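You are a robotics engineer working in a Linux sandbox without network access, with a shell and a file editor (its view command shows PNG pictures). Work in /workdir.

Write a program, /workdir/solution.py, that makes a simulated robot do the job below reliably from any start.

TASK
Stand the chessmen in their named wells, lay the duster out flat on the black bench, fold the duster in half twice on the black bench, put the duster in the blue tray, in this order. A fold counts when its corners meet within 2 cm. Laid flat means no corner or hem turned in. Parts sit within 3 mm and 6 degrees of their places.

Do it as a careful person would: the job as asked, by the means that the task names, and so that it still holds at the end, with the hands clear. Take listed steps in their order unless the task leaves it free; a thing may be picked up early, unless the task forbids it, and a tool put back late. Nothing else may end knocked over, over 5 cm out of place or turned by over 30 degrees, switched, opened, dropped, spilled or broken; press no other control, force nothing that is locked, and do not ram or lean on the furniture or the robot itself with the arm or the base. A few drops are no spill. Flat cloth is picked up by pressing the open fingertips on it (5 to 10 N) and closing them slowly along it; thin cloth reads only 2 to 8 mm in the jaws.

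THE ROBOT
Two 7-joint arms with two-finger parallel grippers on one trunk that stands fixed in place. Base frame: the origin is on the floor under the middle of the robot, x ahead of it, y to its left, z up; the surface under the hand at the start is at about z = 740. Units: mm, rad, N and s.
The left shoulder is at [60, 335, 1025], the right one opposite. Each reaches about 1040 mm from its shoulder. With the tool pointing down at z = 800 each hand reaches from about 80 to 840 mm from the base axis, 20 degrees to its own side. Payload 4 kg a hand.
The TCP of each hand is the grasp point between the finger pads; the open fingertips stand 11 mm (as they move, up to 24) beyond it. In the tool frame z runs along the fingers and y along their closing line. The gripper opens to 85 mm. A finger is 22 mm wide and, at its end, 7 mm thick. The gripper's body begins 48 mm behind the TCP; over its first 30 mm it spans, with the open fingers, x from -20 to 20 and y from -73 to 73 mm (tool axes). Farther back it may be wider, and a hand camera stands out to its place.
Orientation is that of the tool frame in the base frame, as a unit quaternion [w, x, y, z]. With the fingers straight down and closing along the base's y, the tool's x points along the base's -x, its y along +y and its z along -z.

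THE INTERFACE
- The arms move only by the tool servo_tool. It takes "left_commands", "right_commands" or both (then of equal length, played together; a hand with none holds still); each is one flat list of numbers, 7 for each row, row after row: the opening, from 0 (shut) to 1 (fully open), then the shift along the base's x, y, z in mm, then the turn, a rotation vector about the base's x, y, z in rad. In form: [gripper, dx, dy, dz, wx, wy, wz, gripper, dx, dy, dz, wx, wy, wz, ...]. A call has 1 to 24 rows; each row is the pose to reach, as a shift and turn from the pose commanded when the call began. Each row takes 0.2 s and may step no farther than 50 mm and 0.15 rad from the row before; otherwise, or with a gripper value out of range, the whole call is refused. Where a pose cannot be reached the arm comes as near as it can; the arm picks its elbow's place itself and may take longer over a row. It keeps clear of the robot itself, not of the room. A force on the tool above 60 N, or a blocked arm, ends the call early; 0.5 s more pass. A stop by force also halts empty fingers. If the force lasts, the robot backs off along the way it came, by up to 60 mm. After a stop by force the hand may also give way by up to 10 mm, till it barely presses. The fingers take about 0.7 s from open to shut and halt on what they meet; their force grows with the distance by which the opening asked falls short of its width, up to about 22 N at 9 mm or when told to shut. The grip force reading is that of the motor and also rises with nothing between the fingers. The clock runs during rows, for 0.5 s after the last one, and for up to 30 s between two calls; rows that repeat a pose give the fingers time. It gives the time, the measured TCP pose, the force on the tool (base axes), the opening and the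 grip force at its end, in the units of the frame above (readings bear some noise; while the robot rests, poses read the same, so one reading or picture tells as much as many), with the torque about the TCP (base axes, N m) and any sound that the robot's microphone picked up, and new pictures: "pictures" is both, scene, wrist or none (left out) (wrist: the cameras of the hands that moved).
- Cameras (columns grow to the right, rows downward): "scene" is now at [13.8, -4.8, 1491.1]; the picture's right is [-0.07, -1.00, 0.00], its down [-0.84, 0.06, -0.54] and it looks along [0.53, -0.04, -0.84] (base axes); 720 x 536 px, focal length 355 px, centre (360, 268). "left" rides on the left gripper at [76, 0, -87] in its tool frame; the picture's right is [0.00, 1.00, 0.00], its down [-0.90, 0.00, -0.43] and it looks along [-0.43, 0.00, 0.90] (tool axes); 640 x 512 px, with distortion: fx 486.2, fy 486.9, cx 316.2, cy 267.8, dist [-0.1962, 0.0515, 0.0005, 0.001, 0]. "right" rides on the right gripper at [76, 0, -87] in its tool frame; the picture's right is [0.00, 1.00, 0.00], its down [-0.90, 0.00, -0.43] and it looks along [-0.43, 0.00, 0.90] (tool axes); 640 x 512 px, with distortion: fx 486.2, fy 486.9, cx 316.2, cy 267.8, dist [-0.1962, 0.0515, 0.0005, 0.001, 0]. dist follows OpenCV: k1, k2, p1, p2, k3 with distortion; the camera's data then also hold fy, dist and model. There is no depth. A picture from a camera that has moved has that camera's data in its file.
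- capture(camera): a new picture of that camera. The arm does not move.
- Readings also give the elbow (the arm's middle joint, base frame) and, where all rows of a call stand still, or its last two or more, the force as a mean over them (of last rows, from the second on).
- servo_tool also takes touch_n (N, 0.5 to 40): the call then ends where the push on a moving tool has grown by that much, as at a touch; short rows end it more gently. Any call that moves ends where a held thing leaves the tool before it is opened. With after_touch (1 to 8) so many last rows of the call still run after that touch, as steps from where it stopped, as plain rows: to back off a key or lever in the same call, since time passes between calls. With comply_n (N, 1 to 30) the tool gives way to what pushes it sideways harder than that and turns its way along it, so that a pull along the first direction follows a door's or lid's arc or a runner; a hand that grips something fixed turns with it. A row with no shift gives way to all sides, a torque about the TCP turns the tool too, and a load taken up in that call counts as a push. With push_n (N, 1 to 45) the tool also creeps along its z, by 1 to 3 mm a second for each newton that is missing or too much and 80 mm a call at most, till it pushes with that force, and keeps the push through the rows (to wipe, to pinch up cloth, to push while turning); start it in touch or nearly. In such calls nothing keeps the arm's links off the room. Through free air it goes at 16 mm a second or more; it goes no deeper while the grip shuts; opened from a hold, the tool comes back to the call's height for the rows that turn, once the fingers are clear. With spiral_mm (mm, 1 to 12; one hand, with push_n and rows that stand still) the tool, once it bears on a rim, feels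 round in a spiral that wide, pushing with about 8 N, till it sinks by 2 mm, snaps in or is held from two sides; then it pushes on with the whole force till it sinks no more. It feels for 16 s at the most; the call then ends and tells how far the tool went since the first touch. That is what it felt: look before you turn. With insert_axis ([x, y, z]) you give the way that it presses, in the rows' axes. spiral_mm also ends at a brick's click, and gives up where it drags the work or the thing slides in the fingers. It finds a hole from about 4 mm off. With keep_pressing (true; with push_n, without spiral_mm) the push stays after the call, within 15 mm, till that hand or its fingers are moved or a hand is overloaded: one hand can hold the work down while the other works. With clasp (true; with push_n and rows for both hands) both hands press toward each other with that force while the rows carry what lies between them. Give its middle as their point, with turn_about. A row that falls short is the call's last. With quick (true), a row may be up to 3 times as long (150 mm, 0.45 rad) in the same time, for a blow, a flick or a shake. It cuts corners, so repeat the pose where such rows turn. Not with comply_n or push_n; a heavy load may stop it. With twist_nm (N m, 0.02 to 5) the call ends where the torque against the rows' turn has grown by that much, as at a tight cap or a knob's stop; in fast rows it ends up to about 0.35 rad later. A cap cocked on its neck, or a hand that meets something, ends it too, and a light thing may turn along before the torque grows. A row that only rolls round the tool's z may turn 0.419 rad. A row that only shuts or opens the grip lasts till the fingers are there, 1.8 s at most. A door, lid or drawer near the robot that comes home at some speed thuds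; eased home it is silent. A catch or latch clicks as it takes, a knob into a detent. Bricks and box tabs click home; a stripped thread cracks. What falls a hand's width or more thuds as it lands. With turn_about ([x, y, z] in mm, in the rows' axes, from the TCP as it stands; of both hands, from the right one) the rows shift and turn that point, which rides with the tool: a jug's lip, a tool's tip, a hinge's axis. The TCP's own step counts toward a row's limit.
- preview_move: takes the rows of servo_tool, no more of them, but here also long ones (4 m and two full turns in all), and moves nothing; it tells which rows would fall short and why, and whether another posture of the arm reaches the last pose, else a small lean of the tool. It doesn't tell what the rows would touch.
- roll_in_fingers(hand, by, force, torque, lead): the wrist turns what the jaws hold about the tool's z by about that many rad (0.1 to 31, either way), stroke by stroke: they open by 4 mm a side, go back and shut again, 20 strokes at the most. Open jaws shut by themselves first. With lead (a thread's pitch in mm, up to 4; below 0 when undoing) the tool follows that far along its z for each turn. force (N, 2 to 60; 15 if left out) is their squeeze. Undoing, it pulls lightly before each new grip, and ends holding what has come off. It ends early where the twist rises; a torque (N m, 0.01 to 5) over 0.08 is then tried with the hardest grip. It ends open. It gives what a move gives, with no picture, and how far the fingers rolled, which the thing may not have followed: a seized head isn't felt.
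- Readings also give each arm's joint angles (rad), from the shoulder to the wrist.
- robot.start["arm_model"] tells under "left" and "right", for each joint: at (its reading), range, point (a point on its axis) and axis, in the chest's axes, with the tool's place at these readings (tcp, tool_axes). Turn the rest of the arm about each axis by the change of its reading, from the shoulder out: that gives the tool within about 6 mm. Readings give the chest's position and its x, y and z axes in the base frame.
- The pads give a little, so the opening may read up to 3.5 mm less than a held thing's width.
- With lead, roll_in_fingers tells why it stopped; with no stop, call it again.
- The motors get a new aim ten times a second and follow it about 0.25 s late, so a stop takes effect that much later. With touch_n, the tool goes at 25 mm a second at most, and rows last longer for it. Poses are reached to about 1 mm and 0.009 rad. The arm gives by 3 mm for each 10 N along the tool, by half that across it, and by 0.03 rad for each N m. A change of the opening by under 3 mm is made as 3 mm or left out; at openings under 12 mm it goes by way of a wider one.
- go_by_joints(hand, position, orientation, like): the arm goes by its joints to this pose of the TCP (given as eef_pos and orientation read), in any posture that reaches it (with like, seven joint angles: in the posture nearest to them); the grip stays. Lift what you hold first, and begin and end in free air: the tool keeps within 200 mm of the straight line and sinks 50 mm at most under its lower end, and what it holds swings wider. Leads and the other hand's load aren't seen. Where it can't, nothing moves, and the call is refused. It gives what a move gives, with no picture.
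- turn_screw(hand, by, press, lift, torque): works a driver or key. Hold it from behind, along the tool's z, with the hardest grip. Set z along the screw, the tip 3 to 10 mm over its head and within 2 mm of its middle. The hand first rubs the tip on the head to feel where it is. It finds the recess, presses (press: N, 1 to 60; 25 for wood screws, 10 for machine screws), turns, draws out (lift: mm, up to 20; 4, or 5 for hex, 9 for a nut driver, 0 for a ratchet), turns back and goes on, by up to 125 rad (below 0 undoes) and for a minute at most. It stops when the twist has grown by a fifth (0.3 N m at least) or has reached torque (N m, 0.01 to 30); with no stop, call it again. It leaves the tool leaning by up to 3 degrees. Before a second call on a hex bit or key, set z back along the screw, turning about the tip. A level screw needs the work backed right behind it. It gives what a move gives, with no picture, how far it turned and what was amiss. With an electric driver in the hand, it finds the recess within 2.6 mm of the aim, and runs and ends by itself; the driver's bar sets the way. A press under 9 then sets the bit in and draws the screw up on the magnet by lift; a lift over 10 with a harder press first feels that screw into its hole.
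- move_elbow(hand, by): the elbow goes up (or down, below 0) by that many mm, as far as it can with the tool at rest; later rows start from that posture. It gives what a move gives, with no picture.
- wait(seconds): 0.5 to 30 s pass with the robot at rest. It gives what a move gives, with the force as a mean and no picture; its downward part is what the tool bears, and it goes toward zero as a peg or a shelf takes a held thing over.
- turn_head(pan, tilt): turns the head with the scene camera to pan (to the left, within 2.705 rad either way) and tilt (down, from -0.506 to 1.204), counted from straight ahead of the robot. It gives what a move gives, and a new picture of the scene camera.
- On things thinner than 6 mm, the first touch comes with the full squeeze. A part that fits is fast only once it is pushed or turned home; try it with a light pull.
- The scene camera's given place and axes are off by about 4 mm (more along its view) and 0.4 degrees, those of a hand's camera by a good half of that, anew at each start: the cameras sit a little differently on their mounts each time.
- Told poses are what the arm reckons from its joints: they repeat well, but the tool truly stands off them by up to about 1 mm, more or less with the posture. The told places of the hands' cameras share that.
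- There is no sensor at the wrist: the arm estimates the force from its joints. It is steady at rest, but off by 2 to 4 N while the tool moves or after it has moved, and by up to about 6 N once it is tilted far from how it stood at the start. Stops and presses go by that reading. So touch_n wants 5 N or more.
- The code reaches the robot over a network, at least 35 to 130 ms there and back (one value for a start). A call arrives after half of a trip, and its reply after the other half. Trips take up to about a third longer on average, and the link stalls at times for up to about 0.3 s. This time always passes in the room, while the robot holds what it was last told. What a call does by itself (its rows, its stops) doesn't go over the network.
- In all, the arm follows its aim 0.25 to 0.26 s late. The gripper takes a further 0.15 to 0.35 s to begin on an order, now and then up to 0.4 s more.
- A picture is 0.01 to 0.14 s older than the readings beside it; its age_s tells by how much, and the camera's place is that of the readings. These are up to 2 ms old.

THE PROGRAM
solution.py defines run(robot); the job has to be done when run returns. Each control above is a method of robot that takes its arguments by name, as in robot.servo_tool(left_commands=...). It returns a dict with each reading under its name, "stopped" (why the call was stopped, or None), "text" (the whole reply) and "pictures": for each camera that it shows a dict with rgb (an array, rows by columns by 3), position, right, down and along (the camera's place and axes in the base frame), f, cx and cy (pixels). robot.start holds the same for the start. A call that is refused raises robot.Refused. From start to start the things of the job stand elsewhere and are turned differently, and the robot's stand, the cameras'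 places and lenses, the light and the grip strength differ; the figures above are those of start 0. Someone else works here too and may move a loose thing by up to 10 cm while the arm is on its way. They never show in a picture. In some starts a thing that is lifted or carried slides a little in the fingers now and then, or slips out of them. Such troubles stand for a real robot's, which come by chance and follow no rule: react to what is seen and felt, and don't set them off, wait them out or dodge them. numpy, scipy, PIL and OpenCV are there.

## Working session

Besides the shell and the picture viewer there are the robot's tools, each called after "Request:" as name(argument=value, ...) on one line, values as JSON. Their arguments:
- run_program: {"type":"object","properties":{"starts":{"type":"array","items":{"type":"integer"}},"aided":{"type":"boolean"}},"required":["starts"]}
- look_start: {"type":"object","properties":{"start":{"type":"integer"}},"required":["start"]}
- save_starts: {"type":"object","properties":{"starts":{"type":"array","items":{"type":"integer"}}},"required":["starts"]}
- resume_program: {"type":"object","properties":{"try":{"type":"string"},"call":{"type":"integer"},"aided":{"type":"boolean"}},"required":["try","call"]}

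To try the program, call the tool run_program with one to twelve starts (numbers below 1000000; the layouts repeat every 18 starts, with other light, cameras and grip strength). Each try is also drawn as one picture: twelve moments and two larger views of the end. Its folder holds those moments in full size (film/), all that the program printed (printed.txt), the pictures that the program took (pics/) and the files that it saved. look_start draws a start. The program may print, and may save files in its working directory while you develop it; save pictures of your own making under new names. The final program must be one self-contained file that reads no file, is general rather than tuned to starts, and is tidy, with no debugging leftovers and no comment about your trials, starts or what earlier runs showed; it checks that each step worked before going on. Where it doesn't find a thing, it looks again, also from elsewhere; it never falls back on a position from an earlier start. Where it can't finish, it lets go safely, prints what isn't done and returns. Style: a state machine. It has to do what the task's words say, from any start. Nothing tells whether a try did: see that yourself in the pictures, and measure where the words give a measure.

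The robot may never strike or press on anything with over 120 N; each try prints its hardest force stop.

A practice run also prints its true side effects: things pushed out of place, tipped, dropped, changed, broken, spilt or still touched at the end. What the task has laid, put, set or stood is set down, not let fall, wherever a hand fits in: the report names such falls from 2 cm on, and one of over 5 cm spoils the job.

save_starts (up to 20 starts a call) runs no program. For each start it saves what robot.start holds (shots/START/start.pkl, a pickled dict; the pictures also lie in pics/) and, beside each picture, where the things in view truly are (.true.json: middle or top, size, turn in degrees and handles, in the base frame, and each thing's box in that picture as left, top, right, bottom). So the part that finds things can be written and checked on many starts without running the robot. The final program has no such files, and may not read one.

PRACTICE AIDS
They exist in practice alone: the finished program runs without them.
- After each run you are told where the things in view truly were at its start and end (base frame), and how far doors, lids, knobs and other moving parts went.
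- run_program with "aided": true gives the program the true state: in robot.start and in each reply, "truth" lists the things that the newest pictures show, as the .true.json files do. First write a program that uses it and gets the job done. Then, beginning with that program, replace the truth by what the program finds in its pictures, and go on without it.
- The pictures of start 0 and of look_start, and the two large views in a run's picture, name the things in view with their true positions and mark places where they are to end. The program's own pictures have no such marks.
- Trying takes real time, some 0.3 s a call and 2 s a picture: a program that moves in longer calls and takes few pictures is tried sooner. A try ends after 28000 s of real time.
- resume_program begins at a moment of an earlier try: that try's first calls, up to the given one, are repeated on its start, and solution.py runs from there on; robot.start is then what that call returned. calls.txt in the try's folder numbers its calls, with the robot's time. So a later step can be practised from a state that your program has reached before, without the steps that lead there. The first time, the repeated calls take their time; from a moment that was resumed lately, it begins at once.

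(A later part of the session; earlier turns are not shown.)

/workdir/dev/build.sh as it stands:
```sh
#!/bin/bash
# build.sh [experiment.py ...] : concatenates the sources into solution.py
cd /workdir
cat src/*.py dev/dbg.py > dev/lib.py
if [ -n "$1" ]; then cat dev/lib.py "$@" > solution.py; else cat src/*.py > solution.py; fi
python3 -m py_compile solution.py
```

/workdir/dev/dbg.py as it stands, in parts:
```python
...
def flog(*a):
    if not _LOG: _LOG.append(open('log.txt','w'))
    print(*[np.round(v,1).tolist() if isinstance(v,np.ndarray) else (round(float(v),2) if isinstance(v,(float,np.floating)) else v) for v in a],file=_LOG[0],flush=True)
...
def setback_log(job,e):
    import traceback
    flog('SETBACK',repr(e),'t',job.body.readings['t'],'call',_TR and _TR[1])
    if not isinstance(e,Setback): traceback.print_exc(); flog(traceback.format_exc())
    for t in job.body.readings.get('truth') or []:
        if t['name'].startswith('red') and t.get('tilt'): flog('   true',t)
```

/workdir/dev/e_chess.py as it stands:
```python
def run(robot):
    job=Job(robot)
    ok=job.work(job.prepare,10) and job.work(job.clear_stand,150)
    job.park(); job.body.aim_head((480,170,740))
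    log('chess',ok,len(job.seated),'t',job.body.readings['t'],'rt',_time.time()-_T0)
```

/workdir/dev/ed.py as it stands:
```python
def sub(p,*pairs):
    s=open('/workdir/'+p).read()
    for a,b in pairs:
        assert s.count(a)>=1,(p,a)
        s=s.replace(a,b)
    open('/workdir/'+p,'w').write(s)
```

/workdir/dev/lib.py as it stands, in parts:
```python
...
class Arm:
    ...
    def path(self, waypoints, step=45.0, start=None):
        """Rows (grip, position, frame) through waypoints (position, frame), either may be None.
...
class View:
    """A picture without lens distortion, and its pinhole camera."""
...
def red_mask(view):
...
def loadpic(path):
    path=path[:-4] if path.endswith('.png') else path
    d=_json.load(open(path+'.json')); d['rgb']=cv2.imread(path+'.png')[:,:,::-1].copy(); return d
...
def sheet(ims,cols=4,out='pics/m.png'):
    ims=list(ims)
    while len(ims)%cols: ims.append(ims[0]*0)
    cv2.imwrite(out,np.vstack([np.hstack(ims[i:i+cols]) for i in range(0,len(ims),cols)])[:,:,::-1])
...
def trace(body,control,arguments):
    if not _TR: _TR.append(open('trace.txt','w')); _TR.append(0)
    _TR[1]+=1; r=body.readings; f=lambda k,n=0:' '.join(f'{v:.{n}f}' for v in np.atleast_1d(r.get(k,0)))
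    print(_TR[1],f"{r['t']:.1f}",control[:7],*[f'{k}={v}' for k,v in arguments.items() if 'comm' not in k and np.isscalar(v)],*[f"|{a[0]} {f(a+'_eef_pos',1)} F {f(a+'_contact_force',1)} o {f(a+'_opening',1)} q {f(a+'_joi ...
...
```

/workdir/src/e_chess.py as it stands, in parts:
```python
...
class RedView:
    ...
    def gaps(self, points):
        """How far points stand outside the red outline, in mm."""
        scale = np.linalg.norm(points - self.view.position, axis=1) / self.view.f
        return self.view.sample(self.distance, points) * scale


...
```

Request:
run_program(starts=[13,5], aided=true)

```text
start 13: the program ran to its end; ended at 849 s after 435 calls; force stops 0; side effects: none; picture: runs/046_start13/film.png
truly, at the start (base frame, mm): cream show stand middle [572.0, 228.0, 752.0], turned 57.0 degrees; red bishop middle [320.0, 226.0, 771.0], turned -64.0 degrees; red queen middle [406.0, 294.0, 779.0], turned 115.0 degrees; red king middle [475.0, 495.0, 786.0], turned -113.0 degrees; red bishop middle [355.0, 356.0, 771.0], turned -10.0 degrees; red rook middle [350.0, 404.0, 766.0], turned 174.0 degrees; red knight middle [328.0, 545.0, 769.0], turned -161.0 degrees; red knight middle [347.0, 292.0, 769.0], turned 105.0 degrees; red rook middle [386.0, 226.0, 766.0], turned 137.0 degrees; duster middle [521.0, 106.0, 767.0], its own corners [[562.0, 75.0, 741.0], [521.0, 3.0, 741.0], [476.0, 95.0, 741.0], [539.0, 209.0, 765.0]], 21% lying open; black bench top [660.0, 30.0, 740.0], turned -90.0 degrees; tray top [490.0, -330.0, 744.0], turned -90.0 degrees
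truly, at the end (base frame, mm): cream show stand middle [572.0, 228.0, 752.0], turned 57.0 degrees; red bishop middle [320.0, 226.0, 771.0], turned -64.0 degrees; red queen middle [406.0, 294.0, 779.0], turned 115.0 degrees; red king middle [475.0, 495.0, 786.0], turned -113.0 degrees; red bishop middle [355.0, 356.0, 771.0], turned -10.0 degrees; red rook middle [350.0, 404.0, 766.0], turned 174.0 degrees; red knight middle [328.0, 545.0, 769.0], turned -161.0 degrees; red knight middle [347.0, 292.0, 769.0], turned 105.0 degrees; red rook middle [386.0, 226.0, 766.0], turned 137.0 degrees; duster middle [481.0, -64.0, 759.0], its own corners [[444.0, -100.0, 740.0], [531.0, -22.0, 741.0], [576.0, -63.0, 747.0], [515.0, -83.0, 750.0]], 19% lying open; black bench top [660.0, 30.0, 740.0], turned -90.0 degrees; tray top [490.0, -330.0, 744.0], turned -90.0 degrees; blue tray middle [490.0, -330.0, 751.0], turned -90.0 degrees
.sample(self.distance, points) * scale
           ~~~~~~~~~~~~~~~~~~~~~~~~~~~~~~~~~~~~~~~~^~~~~~~
ValueError: operands could not be broadcast together with shapes (60,60,46) (60,46,3) 
Setback in identify: operands could not be broadcast together with shapes (60,60,46) (60,46,3) .
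Traceback (most recent call last):
  File "solution.py", line 2620, in work
    state = state()
  File "solution.py", line 1519, in identify
    self.look_round(tried[-1])
    ~~~~~~~~~~~~~~~^^^^^^^^^^^
  File "solution.py", line 1548, in look_round
    self.recognise_together(views, spot)
    ~~~~~~~~~~~~~~~~~~~~~~~^^^^^^^^^^^^^
  File "solution.py", line 1572, in recognise_together
    lumps = [lump for lump in red_lumps(views, spot)
                              ~~~~~~~~~^^^^^^^^^^^^^
  File "solution.py", line 669, in red_lumps
    red = sum(view.shows(cells) & (view.gaps(cells) < 0.8) for view in red_views)
  File "solution.py", line 669, in <genexpr>
    red = sum(view.shows(cells) & (view.gaps(cells) < 0.8) for view in red_views)
                                   ~~~~~~~~~^^^^^^^
  File "solution.py", line 584, in gaps
    return self.view.sample(self.distance, points) * scale
           ~~~~~~~~~~~~~~~~~~~~~~~~~~~~~~~~~~~~~~~~^~~~~~~
ValueError: operands could not be broadcast together with shapes (60,60,46) (60,46,3) 
Setback in identify: operands could not be broadcast together with shapes (60,60,46) (60,46,3) .
Traceback (most recent call last):
  File "solution.py", line 2620, in work
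    state = state()
  File "solution.py", line 1519, in identify
    self.look_round(tried[-1])
    ~~~~~~~~~~~~~~~^^^^^^^^^^^
  File "solution.py", line 1548, in look_round
    self.recognise_together(views, spot)
    ~~~~~~~~~~~~~~~~~~~~~~~^^^^^^^^^^^^^
  File "solution.py", line 1572, in recognise_together
    lumps = [lump for lump in red_lumps(views, spot)
                              ~~~~~~~~~^^^^^^^^^^^^^
  File "solution.py", line 669, in red_lumps
    red = sum(view.shows(cells) & (view.gaps(cells) < 0.8) for view in red_views)
  File "solution.py", line 669, in <genexpr>
    red = sum(view.shows(cells) & (view.gaps(cells) < 0.8) for view in red_views)
                                   ~~~~~~~~~^^^^^^^
  File "solution.py", line 584, in gaps
    return self.view.sample(self.distance, points) * scale
           ~~~~~~~~~~~~~~~~~~~~~~~~~~~~~~~~~~~~~~~~^~~~~~~
ValueError: operands could not be broadcast together with shapes (60,60,46) (60,46,3) 
chess False 0 t 848.9 rt 1012.74

start 5: the program ran to its end; ended at 1082 s after 600 calls; force stops 0; side effects: none; picture: runs/046_start5/film.png
truly, at the start (base frame, mm): cream show stand middle [583.0, 339.0, 752.0], turned 147.0 degrees; red bishop middle [361.0, 284.0, 771.0], turned 24.0 degrees; red queen middle [422.0, 173.0, 779.0], turned -86.0 degrees; red king middle [338.0, 146.0, 786.0], turned 42.0 degrees; red bishop middle [381.0, 434.0, 771.0], turned 147.0 degrees; red rook middle [358.0, 227.0, 766.0], turned 179.0 degrees; red knight middle [590.0, 150.0, 769.0], turned 57.0 degrees; red knight middle [511.0, 178.0, 769.0], turned 179.0 degrees; red rook middle [309.0, 203.0, 766.0], turned -95.0 degrees; duster middle [538.0, 21.0, 757.0], its own corners [[605.0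, -20.0, 750.0], [531.0, -88.0, 741.0], [475.0, 25.0, 741.0], [574.0, 108.0, 741.0]], 22% lying open; black bench top [660.0, -20.0, 740.0], turned -90.0 degrees; tray top [490.0, -380.0, 744.0], turned -90.0 degrees; blue tray middle [490.0, -380.0, 751.0], turned -90.0 degrees
truly, at the end (base frame, mm): cream show stand middle [583.0, 339.0, 752.0], turned 147.0 degrees; red bishop middle [482.0, 365.0, 771.0], turned 48.0 degrees; red queen middle [585.0, 296.0, 795.0], turned -91.0 degrees; red king middle [542.0, 322.0, 802.0], turned -38.0 degrees; red bishop middle [626.0, 269.0, 787.0], turned 142.0 degrees; red rook middle [358.0, 227.0, 766.0], turned 179.0 degrees; red knight middle [590.0, 150.0, 769.0], turned 57.0 degrees; red knight middle [511.0, 178.0, 769.0], turned 179.0 degrees; red rook middle [309.0, 203.0, 766.0], turned -95.0 degrees; duster middle [379.0, -69.0, 755.0], its own corners [[424.0, -1.0, 741.0], [414.0, -183.0, 747.0], [397.0, -119.0, 741.0], [385.0, -40.0, 741.0]], 22% lying open; black bench top [660.0, -20.0, 740.0], turned -90.0 degrees; tray top [490.0, -380.0, 744.0], turned -90.0 degrees; blue tray middle [490.0, -380.0, 751.0], turned -90.0 degrees
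sample(self.distance, points) * scale
           ~~~~~~~~~~~~~~~~~~~~~~~~~~~~~~~~~~~~~~~~^~~~~~~
ValueError: operands could not be broadcast together with shapes (60,60,46) (60,46,3) 
Setback in identify: operands could not be broadcast together with shapes (60,60,46) (60,46,3) .
Traceback (most recent call last):
  File "solution.py", line 2620, in work
    state = state()
  File "solution.py", line 1519, in identify
    self.look_round(tried[-1])
    ~~~~~~~~~~~~~~~^^^^^^^^^^^
  File "solution.py", line 1548, in look_round
    self.recognise_together(views, spot)
    ~~~~~~~~~~~~~~~~~~~~~~~^^^^^^^^^^^^^
  File "solution.py", line 1572, in recognise_together
    lumps = [lump for lump in red_lumps(views, spot)
                              ~~~~~~~~~^^^^^^^^^^^^^
  File "solution.py", line 669, in red_lumps
    red = sum(view.shows(cells) & (view.gaps(cells) < 0.8) for view in red_views)
  File "solution.py", line 669, in <genexpr>
    red = sum(view.shows(cells) & (view.gaps(cells) < 0.8) for view in red_views)
                                   ~~~~~~~~~^^^^^^^
  File "solution.py", line 584, in gaps
    return self.view.sample(self.distance, points) * scale
           ~~~~~~~~~~~~~~~~~~~~~~~~~~~~~~~~~~~~~~~~^~~~~~~
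ValueError: operands could not be broadcast together with shapes (60,60,46) (60,46,3) 
Setback in identify: operands could not be broadcast together with shapes (60,60,46) (60,46,3) .
Traceback (most recent call last):
  File "solution.py", line 2620, in work
    state = state()
  File "solution.py", line 1519, in identify
    self.look_round(tried[-1])
    ~~~~~~~~~~~~~~~^^^^^^^^^^^
  File "solution.py", line 1548, in look_round
    self.recognise_together(views, spot)
    ~~~~~~~~~~~~~~~~~~~~~~~^^^^^^^^^^^^^
  File "solution.py", line 1572, in recognise_together
    lumps = [lump for lump in red_lumps(views, spot)
                              ~~~~~~~~~^^^^^^^^^^^^^
  File "solution.py", line 669, in red_lumps
    red = sum(view.shows(cells) & (view.gaps(cells) < 0.8) for view in red_views)
  File "solution.py", line 669, in <genexpr>
    red = sum(view.shows(cells) & (view.gaps(cells) < 0.8) for view in red_views)
                                   ~~~~~~~~~^^^^^^^
  File "solution.py", line 584, in gaps
    return self.view.sample(self.distance, points) * scale
           ~~~~~~~~~~~~~~~~~~~~~~~~~~~~~~~~~~~~~~~~^~~~~~~
ValueError: operands could not be broadcast together with shapes (60,60,46) (60,46,3) 
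chess False 3 t 1082.4 rt 1336.29
```

```bash
cd /workdir && python3 - <<'E'
import sys; sys.path.insert(0,'dev')
from ed import sub
sub('src/e_chess.py',("points - self.view.position, axis=1) / self.view.f","points - self.view.position, axis=-1) / self.view.f"))
sub('dev/dbg.py',("traceback.print_exc(); flog(traceback.format_exc())","flog(traceback.format_exc()); raise SystemExit(traceback.format_exc()[-700:])"))
E
cut -c1-220 runs/046_start5/log.txt | grep -v "^   tip\|^  File\|^    \|^Traceback" | head -150
```

```text
STATE prepare t 0.0 rt 0.07
straighten left [1.6, -0.7, 1.5, 1.6, 0.6, 1.6, 1.5] [-0.6, 0.2, 0.0, 1.6, 0.0, 1.4, 2.2]
stand seen [582.0, 342.0, 2.6] 0.71
red 0 0 spots [[329.9, 214.2], [342.0, 147.9], [426.8, 175.3], [377.7, 434.1], [357.1, 283.4], [589.4, 149.0], [509.3, 177.5]]
tray view [490.6, -377.9, -0.0] 1.0 140
tray view [487.0, -379.1, 0.0] 1.0 140
tray view [486.9, -382.2, -0.0] 1.0 140
tray view [490.7, -382.4, -0.0] 1.0 125
tray [-0.2, -0.1, -5.1] [2.2, -0.3, -0.6] [488.9, -380.4, -0.0] front 264.0
STATE clear_stand t 35.1 rt 28.85
stand seen [582.0, 342.0, 2.6] 0.71
red 0 0 spots [[329.7, 214.3], [342.0, 148.0], [426.3, 175.3], [357.7, 284.3], [377.5, 434.5], [590.1, 149.6], [509.2, 177.5]]
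scan by right 0.67
scan 0 area 0.2 floor 0.0 true 0.22 [[605.0, -20.0, 750.0], [531.0, -88.0, 741.0], [475.0, 25.0, 741.0], [574.0, 108.0, 741.0]] t 50.4 rt 42.97
clear? 109.49 [np.False_, np.False_, np.False_, np.False_, np.False_, np.True_, np.True_]
STATE calibrate t 50.4 rt 43.05
calib view [583.4, 339.1] 146.75 1.0
calib view [583.2, 340.5] 146.65 1.0
calib view [582.1, 340.0] 146.64 1.0
calib view [581.7, 338.5] 146.79 1.0
calib [2.9, 1.84, -4.26] [-0.0, -0.5, 0.92] [582.5, 339.6] 145.66 gap 0.15 ['BISHOP', 'QUEEN', 'KING', 'BISHOP', 'ROOK', 'KNIGHT', 'KNIGHT', 'ROOK'] 0.67
STATE identify t 67.9 rt 57.28
  fit QUEEN [420.8, 175.5, 740.0] face 0.0 axis [0.0, 0.0, 1.0] 0.26 KNIGHT 0.88
  fit KNIGHT [588.5, 145.8, 740.0] face 57.29 axis [0.0, 0.0, 1.0] 0.32 ROOK 1.23
  fit KNIGHT [512.1, 177.8, 740.0] face -179.6 axis [0.0, 0.0, 1.0] 0.24 ROOK 0.81
  fit BISHOP [363.6, 288.0, 740.0] face 0.0 axis [0.0, 0.0, 1.0] 0.52 KNIGHT 1.05
  fit BISHOP [359.8, 283.7, 740.0] face 0.0 axis [0.0, 0.0, 1.0] 0.46 KNIGHT 0.92
  fit ROOK [306.4, 202.6, 740.0] face -7.5 axis [0.0, 0.0, 1.0] 0.46 KNIGHT 0.8
  fit BISHOP [383.4, 433.5, 740.0] face 0.0 axis [0.0, 0.0, 1.0] 0.28 KNIGHT 0.75
  fit ROOK [354.9, 226.5, 740.0] face -7.5 axis [0.0, 0.0, 1.0] 0.66 KNIGHT 0.9
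  fit BISHOP [359.3, 284.1, 740.0] face 0.0 axis [0.0, 0.0, 1.0] 0.29 KNIGHT 0.63
  fit ROOK [356.4, 226.5, 740.0] face -5.0 axis [0.0, 0.0, 1.0] 0.64 KNIGHT 0.93
  fit KING [334.1, 145.3, 740.0] face 45.0 axis [0.0, 0.0, 1.0] 0.28 QUEEN 0.66
  fit ROOK [309.7, 203.3, 740.0] face 10.0 axis [0.0, 0.0, 1.0] 0.72 KNIGHT 0.99
SETBACK ValueError('operands could not be broadcast together with shapes (60,60,46) (60,46,3) ') t 95.2 call 50
ValueError: operands could not be broadcast together with shapes (60,60,46) (60,46,3) 

STATE clear_stand t 96.3 rt 83.74
stand seen [582.0, 342.0, 2.6] 0.71
red 6 0 spots [[330.9, 215.1]]
STATE inspect t 103.0 rt 88.99
  stand [583.6, 340.0] 145.81 0.99
  inspect 0 0.0 1.0
  inspect 1 0.0 1.0
  inspect 2 0.0 1.0
  inspect 3 0.0 1.0
  inspect 4 0.0 1.0
  inspect 5 0.0 1.0
  inspect 6 0.0 1.0
  inspect 7 0.0 1.0
red 6 0 spots [[330.9, 215.1], [364.0, 235.2]]
STATE identify t 106.3 rt 92.35
  fit ROOK [356.5, 228.3, 740.0] face -2.5 axis [0.0, 0.0, 1.0] 0.21 KNIGHT 0.7
  fit ROOK [306.7, 205.1, 740.0] face -5.0 axis [0.0, 0.0, 1.0] 0.35 KNIGHT 0.81
STATE choose t 110.9 rt 97.0
choose KING [334.1, 145.3, 740.0] well 2 [225.0, 0.0] -180.0 5.75 t 110.9
STATE take t 110.9 rt 97.05
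  hover [337.7, 146.6, 740.0] 42.5 0.15
  hover [338.1, 146.7, 740.0] 45.0 0.18
  gripped 22.3 22.8
  in hand [0.1, 0.1, 0.1] [0.0, -0.1, 0.0] 0.19 o 22.3
STATE carry t 125.1 rt 110.54
  in hand [-0.9, 0.2, -0.2] [-0.1, -0.5, 0.0] 0.24 o 22.3
  stand [583.3, 338.0] 145.67 1.0
STATE seat t 128.6 rt 115.13
  in hand [-0.1, -0.3, 0.2] [0.2, -3.6, 0.0] 0.18 o 22.3
  in hand [0.4, 0.1, 0.1] [0.0, 0.1, -0.0] 0.19 o 22.3
  down [-0.2, -0.1, -5.4] [0.1, -0.3, 0.5] 22.3 stopped in row 6 (left hand): the force on the tool changed by as much as was asked; the commanded pose now lies on the row's line, as far along as the tool got
STATE release t 134.5 rt 123.19
  in well 2 [0.1, 0.1, 0.0] 0.17 t 137.2 rt 126.45
STATE choose t 137.2 rt 126.45
choose QUEEN [420.8, 175.5, 740.0] well 1 [120.0, 0.0] 210.0 5.02 t 137.2
STATE take t 137.2 rt 126.51
  hover [420.3, 173.3, 740.0] 0.0 0.23
  hover [420.7, 173.7, 740.0] 0.0 0.25
  gripped 22.3 22
  in hand [0.0, 0.2, 0.2] [-0.1, -0.1, 0.0] 0.16 o 22.3
STATE carry t 148.7 rt 136.72
  in hand [-0.1, 0.2, 0.2] [-0.1, -0.2, -0.0] 0.18 o 22.3
  stand [584.3, 340.5] 145.25 0.95
STATE seat t 150.7 rt 139.6
  in hand [-0.2, 0.0, 0.2] [0.0, -0.2, -0.0] 0.31 o 22.3
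  down [0.4, 0.7, -5.1] [-0.1, -0.1, -1.0] 22.3 None
STATE release t 154.8 rt 144.91
  in well 1 [-0.4, -0.4, 0.0] 0.41 t 158.0 rt 148.39
STATE choose t 158.0 rt 148.39
choose BISHOP [383.4, 433.5, 740.0] well 0 [135.0, 0.0] 210.0 5.02 t 158.0
STATE take t 158.0 rt 148.58
  hover [380.3, 435.2, 740.0] 0.0 0.17
  hover [380.0, 434.2, 740.0] 0.0 0.18
  gripped 20.5 20.6
  in hand [-0.3, -0.2, 0.0] [0.1, -0.2, -0.0] 0.37 o 20.5
STATE carry t 168.8 rt 158.17
  in hand [0.0, 0.4, 0.1] [-0.2, -0.1, 0.0] 0.37 o 20.5
  stand [583.9, 340.7] 145.72 0.99
STATE seat t 172.5 rt 162.31
  in hand [0.3, 0.1, 0.2] [-0.0, 0.0, 0.0] 0.35 o 20.5
  down [-0.0, 1.0, -5.3] [0.2, -0.1, -0.2] 20.5 stopped in row 6 (left hand): the force on the tool changed by as much as was asked; the commanded pose now lies on the row's line, as far along as the tool got
STATE release t 177.0 rt 167.07
  in well 0 [0.2, 0.2, 0.0] 0.13 t 179.8 rt 169.8
STATE choose t 179.8 rt 169.8
choose BISHOP [359.3, 284.1, 740.0] well 3 [135.0, 0.0] 210.0 5.02 t 179.8
STATE take t 179.8 rt 169.84
  hover [359.5, 284.6, 740.0] 0.0 0.13
  hover [359.8, 284.6, 740.0] 0.0 0.16
  gripped 20.9 20.6
  in hand [-0.2, 0.2, 0.2] [-0.1, -0.3, 0.0] 0.34 o 20.9
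STATE carry t 190.5 rt 179.25
  in hand [-3.0, 0.4, 6.9] [-0.2, -5.0, -0.0] 0.22 o 20.9
  stand [582.1, 337.5] 145.61 1.0
STATE seat t 192.4 rt 182.6
  in hand [-0.4, 0.2, -0.1] [-0.1, -0.2, -0.0] 0.22 o 20.9
  down [0.5, -0.3, -5.4] [0.4, 0.4, 0.3] 20.9 stopped in row 6 (left hand): the force on the tool changed by as much as was asked; the commanded pose now lies on the row's line, as far along as the tool got
STATE release t 197.1 rt 187.83
  in well 3 [3.7, -3.4, 0.0] 1.26 t 199.9 rt 190.92
SETBACK Setback('the bishop is not seen to stand in its well') t 199.9 call 136
   true {'name': 'red bishop', 'centre': [482.0, 365.0, 771.0], 'size': [28.0, 28.0, 63.0], 'yaw': 48.0, 'tilt': 87, 'foot_top_z': [750.0, 792.0]}
STATE clear_stand t 201.0 rt 191.58
stand seen [582.0, 342.0, 2.6] 0.49
red 4 3 spots [[492.6, 366.3]]
STATE inspect t 204.8 rt 194.86
  stand [583.6, 339.4] 145.79 0.99
  inspect 0 0.94 1.0
  inspect 1 0.97 1.0
  inspect 2 0.92 1.0
  inspect 3 0.74 1.0
  inspect 4 0.0 1.0
  inspect 5 0.0 1.0
  inspect 6 0.0 1.0
  inspect 7 0.0 1.0
red 4 3 spots [[492.6, 366.3]]
STATE identify t 208.0 rt 197.78
  fit KNIGHT [502.1, 377.5, 740.0] face -95.65 axis [0.0, 0.0, 1.0] 2.36 ROOK 2.57
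  fit KNIGHT [482.9, 337.5, 740.0] face -134.66 axis [0.0, 0.0, 1.0] 2.28 BISHOP 2.37
  fit BISHOP [494.7, 373.7, 740.0] face 0.0 axis [0.0, 0.0, 1.0] 2.08 KNIGHT 2.08
SETBACK ValueError('operands could not be broadcast together with shapes (60,60,46) (60,46,3) ') t 224.2 call 148
ValueError: operands could not be broadcast together with shapes (60,60,46) (60,46,3) 

   true {'name': 'red bishop', 'centre': [482.0, 365.0, 771.0], 'size': [28.0, 28.0, 63.0], 'yaw': 48.0, 'tilt': 87, 'foot_top_z': [750.0, 792.0]}
STATE clear_stand t 225.8 rt 212.22
stand seen [582.0, 342.0, 2.6] 0.5
red 4 3 spots [[492.7, 365.8]]
scan by left 0.68
scan 1 area 0.2 floor 0.0 true 0.22 [[605.0, -20.0, 750.0], [531.0, -88.0, 741.0], [475.0, 25.0, 741.0], [574.0, 108.0, 741.0]] t 239.7 rt 226.79
clear? 103.76 [np.True_, np.True_, np.False_, np.False_, np.False_]
STATE inspect t 239.7 rt 226.87
  stand [583.9, 340.1] 145.88 1.0
  inspect 0 0.94 1.0
  inspect 1 0.98 1.0
  inspect 2 0.93 1.0
```

```bash
cd /workdir && cut -c1-220 runs/046_start13/log.txt | grep -v "^   tip\|^  File\|^    \|^Traceback" | head -60
```

```text
STATE prepare t 0.0 rt 0.07
stand seen [570.0, 225.0, 1.0] 0.55
red 0 0 spots [[482.9, 500.2], [410.3, 294.2], [345.1, 287.6], [327.4, 538.8], [348.1, 399.4], [384.6, 222.3], [317.2, 220.5], [353.0, 351.4]]
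tray view [490.1, -329.7, -0.0] 1.0 140
tray view [489.9, -329.0, -0.0] 1.0 138
tray view [488.2, -330.3, -0.0] 1.0 140
tray view [488.8, -331.5, -0.0] 1.0 123
tray [3.3, -0.5, 0.2] [0.4, -4.1, 1.0] [489.3, -330.2, -0.0] front 264.0
STATE clear_stand t 34.3 rt 26.83
stand seen [570.0, 225.0, 1.0] 0.55
red 0 0 spots [[483.5, 501.2], [410.3, 294.5], [345.5, 287.7], [327.8, 539.5], [348.6, 399.3], [384.4, 222.2], [317.2, 220.7], [352.0, 350.8]]
scan by right 0.59
scan 0 area 0.2 floor 0.0 true 0.21 [[562.0, 75.0, 741.0], [521.0, 3.0, 741.0], [476.0, 95.0, 741.0], [539.0, 209.0, 765.0]] t 50.6 rt 41.46
clear? -59.78 [np.False_, np.False_, np.False_, np.False_, np.False_, np.False_, np.False_, np.False_]
  moved? 0.0 61066
  pinched left [543.0, 68.0] 56 10.7
STATE clear_stand t 83.8 rt 125.82
stand seen [570.0, 225.0, 1.0] 0.75
red 0 0 spots [[410.2, 294.4], [483.2, 500.9], [345.5, 287.6], [327.6, 539.4], [348.6, 399.5], [384.4, 222.4], [317.2, 220.8], [352.3, 350.9]]
scan by right 0.6
scan 1 area 0.27 floor 0.0 true 0.28 [[402.0, -62.0, 747.0], [324.0, -94.0, 743.0], [483.0, -4.0, 745.0], [562.0, -55.0, 741.0]] t 106.2 rt 144.57
clear? 86.38 [np.False_, np.False_, np.False_, np.False_, np.False_, np.False_, np.False_, np.False_]
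STATE calibrate t 106.2 rt 144.62
calib view [572.5, 230.1] 56.74 1.0
calib view [570.2, 229.1] 56.64 1.0
calib view [571.4, 227.3] 56.63 1.0
calib view [574.0, 228.0] 56.64 1.0
calib [-2.62, -2.5, 1.79] [-0.05, 0.36, -0.4] [572.0, 228.7] 57.15 gap 0.15 ['BISHOP', 'QUEEN', 'KING', 'BISHOP', 'ROOK', 'KNIGHT', 'KNIGHT', 'ROOK'] 0.66
STATE identify t 124.7 rt 160.9
  fit QUEEN [405.7, 295.3, 740.0] face 0.0 axis [0.0, 0.0, 1.0] 0.5 KNIGHT 0.93
  fit ROOK [385.5, 226.4, 740.0] face 10.0 axis [0.0, 0.0, 1.0] 0.81 KNIGHT 0.83
  fit QUEEN [405.8, 295.2, 740.0] face 0.0 axis [0.0, 0.0, 1.0] 0.55 KING 0.95
  fit ROOK [385.7, 226.4, 740.0] face -40.0 axis [0.0, 0.0, 1.0] 0.5 KNIGHT 0.84
  fit BISHOP [320.3, 225.5, 740.0] face 0.0 axis [0.0, 0.0, 1.0] 0.63 KNIGHT 0.99
  fit KNIGHT [346.9, 291.1, 740.0] face 104.8 axis [0.0, 0.0, 1.0] 0.25 ROOK 0.88
  fit ROOK [348.0, 404.3, 740.0] face 7.5 axis [0.0, 0.0, 1.0] 0.8 KNIGHT 0.99
  fit BISHOP [353.6, 356.9, 740.0] face 0.0 axis [0.0, 0.0, 1.0] 0.75 ROOK 0.93
  fit ROOK [385.4, 226.6, 740.0] face -22.5 axis [0.0, 0.0, 1.0] 0.86 KNIGHT 0.89
SETBACK ValueError('operands could not be broadcast together with shapes (60,60,46) (60,46,3) ') t 141.0 call 68
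ValueError: operands could not be broadcast together with shapes (60,60,46) (60,46,3) 

STATE clear_stand t 143.4 rt 178.19
stand seen [570.0, 225.0, 1.0] 0.75
red 1 0 spots [[410.0, 294.2], [483.2, 501.0], [327.1, 539.0], [348.4, 399.4], [384.4, 222.3], [317.1, 220.9], [352.2, 350.9]]
STATE inspect t 151.6 rt 184.07
  stand [571.6, 228.4] 57.14 1.0
  inspect 0 0.0 1.0
  inspect 1 0.0 1.0
  inspect 2 0.0 1.0
  inspect 3 0.0 1.0
  inspect 4 0.0 1.0
  inspect 5 0.0 1.0
  inspect 6 0.0 1.0
  inspect 7 0.0 1.0
red 1 0 spots [[410.0, 294.2], [483.2, 501.0], [327.1, 539.0], [348.4, 399.4], [384.4, 222.3], [317.1, 220.9], [352.2, 350.9]]
STATE identify t 154.5 rt 187.01
  fit QUEEN [405.7, 295.0, 740.0] face 0.0 axis [0.0, 0.0, 1.0] 0.65 KING 0.99
  fit ROOK [385.5, 226.3, 740.0] face -40.0 axis [0.0, 0.0, 1.0] 0.57 KNIGHT 0.88
  fit BISHOP [319.9, 225.3, 740.0] face 0.0 axis [0.0, 0.0, 1.0] 0.67 KNIGHT 1.0
  fit QUEEN [405.6, 295.7, 740.0] face 0.0 axis [0.0, 0.0, 1.0] 0.31 KNIGHT 0.79
```

```bash
cd /workdir && sed -n 124,137p runs/046_start5/trace.txt | cut -c1-100; ls runs/046_start5/pics | sed -n 1,400p | grep png | awk -F_ '$1>=122 && $1<=148' | tr '\n' ' '; python3 - <<'E'
import sys,glob; sys.path.insert(0,'dev')
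from lib import *
import re
def pics(run,a,b): return [f for f in sorted(glob.glob(f'runs/{run}/pics/*left.png')) if a<=int(f.split('/')[-1][:3])<=b]
ims=[cv2.resize(loadpic(f)['rgb'],(450,360)) for f in pics('046_start5',122,148)][:8]
for f in pics('046_start13',60,68)[:4]:
    v=View(loadpic(f)); m=red_mask(v); im=np.clip(v.rgb*1.8,0,255).astype(np.uint8); im[m^ndimage.binary_erosion(m)]=(0,255,0)
    ims.append(cv2.resize(im[200:400,240:490],(450,360),interpolation=cv2.INTER_CUBIC))
sheet(ims,4)
E
```

```text
124 188.3 servo_t |l 360.1 285.0 794.0 F 0.3 -0.3 -0.7 o 24.1 q -0.1 0.5 -0.3 2.3 0.3 0.4 0.3 |r 379
125 189.5 servo_t |l 360.0 285.0 794.1 F 0.3 -0.3 -0.6 o 20.9 q -0.1 0.5 -0.3 2.3 0.3 0.4 0.3 |r 379
126 190.5 servo_t |l 360.4 284.7 824.1 F -1.2 -1.7 1.3 o 20.9 q -0.1 0.4 -0.3 2.3 0.3 0.5 0.3 |r 379
127 190.5 capture camera=left |l 360.4 284.7 824.1 F -1.2 -1.7 1.3 o 20.9 q -0.1 0.4 -0.3 2.3 0.3 0.
128 192.4 servo_t |l 501.6 353.7 863.6 F -0.4 -1.5 -0.3 o 20.9 q -0.3 0.6 -0.4 1.8 0.3 0.9 0.7 |r 37
129 192.4 capture camera=left |l 501.6 353.7 863.6 F -0.4 -1.5 -0.3 o 20.9 q -0.3 0.6 -0.4 1.8 0.3 0
130 194.2 servo_t |l 498.2 352.1 830.5 F -0.1 -0.8 -1.4 o 20.9 q -0.4 0.6 -0.4 1.9 0.3 0.7 0.7 |r 37
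131 194.2 capture camera=left |l 498.2 352.1 830.5 F -0.1 -0.8 -1.4 o 20.9 q -0.4 0.6 -0.4 1.9 0.3 0
132 195.3 servo_t |l 498.9 352.5 830.5 F -0.3 0.2 -1.6 o 20.9 q -0.4 0.6 -0.4 1.9 0.3 0.7 0.7 |r 379
133 197.1 servo_t touch_n=7 |l 499.2 352.2 817.4 F -1.2 -0.9 1.2 o 20.9 q -0.4 0.6 -0.4 1.9 0.3 0.6 
134 198.4 servo_t |l 499.2 352.2 817.4 F -0.8 -0.9 0.3 o 29.9 q -0.4 0.6 -0.4 1.9 0.3 0.6 0.7 |r 379
135 199.9 servo_t |l 498.6 352.3 901.1 F 1.0 -0.5 -0.9 o 29.9 q -0.4 0.5 -0.5 1.8 0.2 0.9 0.7 |r 379
136 199.9 capture camera=left |l 498.6 352.3 901.1 F 1.0 -0.5 -0.9 o 29.9 q -0.4 0.5 -0.5 1.8 0.2 0.
137 201.0 servo_t |l 498.7 352.4 913.9 F -0.5 -0.9 -0.7 o 29.9 q -0.4 0.5 -0.5 1.8 0.2 0.9 0.7 |r 37
122_left.png 129_left.png 131_left.png 133_left.png 139_left.png 141_left.png 143_left.png 
```

View /workdir/pics/m.png

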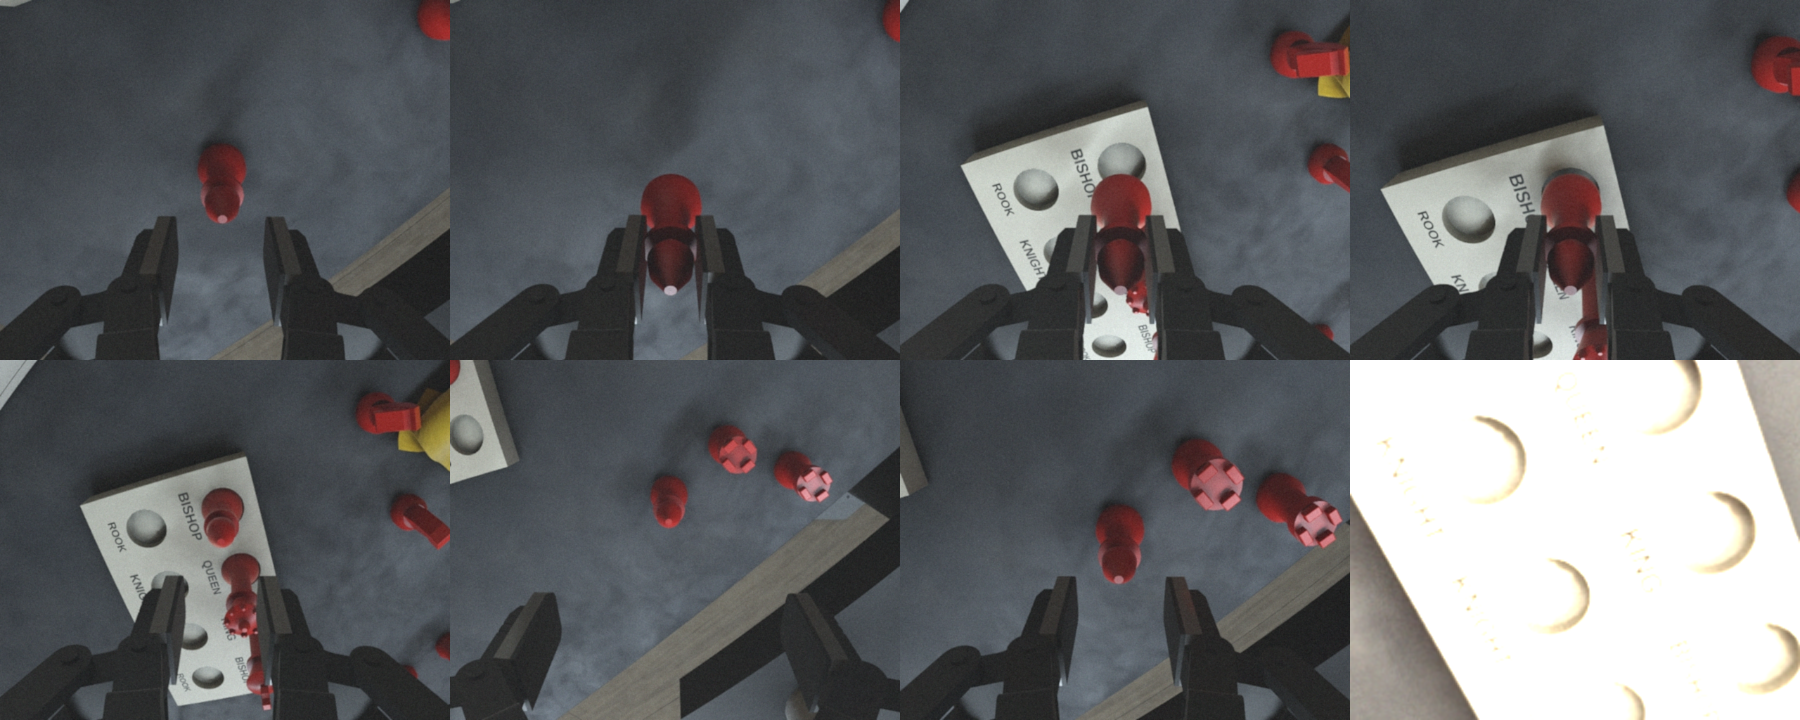

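```bash
cd /workdir && cat >> dev/dbg.py <<'E'
def run_pics(run,cam='left'):
    """call number -> picture path"""
    import glob,re
    calls=[int(l.split()[0]) for l in open(f'runs/{run}/trace.txt') if f'camera={cam}' in l]
    files=[f for f in sorted(glob.glob(f'runs/{run}/pics/*_{cam}.png'),key=lambda f:int(f.split('/')[-1].split('_')[0])) if '/000_' not in f]
    return dict(zip(calls,files))
E
dev/build.sh; python3 - <<'E'
import sys,glob; sys.path.insert(0,'dev')
from lib import *
P=run_pics('046_start5'); ks=[k for k in P if 127<=k<=148]; print(ks)
ims=[cv2.resize(loadpic(P[k])['rgb'],(450,360)) for k in ks][:8]
P=run_pics('046_start13')
for k in [k for k in P if 60<=k<=68][:4]:
    v=View(loadpic(P[k])); m=red_mask(v); im=np.clip(v.rgb*1.5,0,255).astype(np.uint8); im[m^ndimage.binary_erosion(m)]=(0,255,0)
    ims.append(cv2.resize(im[200:400,240:490],(450,360),interpolation=cv2.INTER_CUBIC))
sheet(ims,4)
E
```

```text
[127, 129, 131, 136, 141, 143, 146, 148]
```

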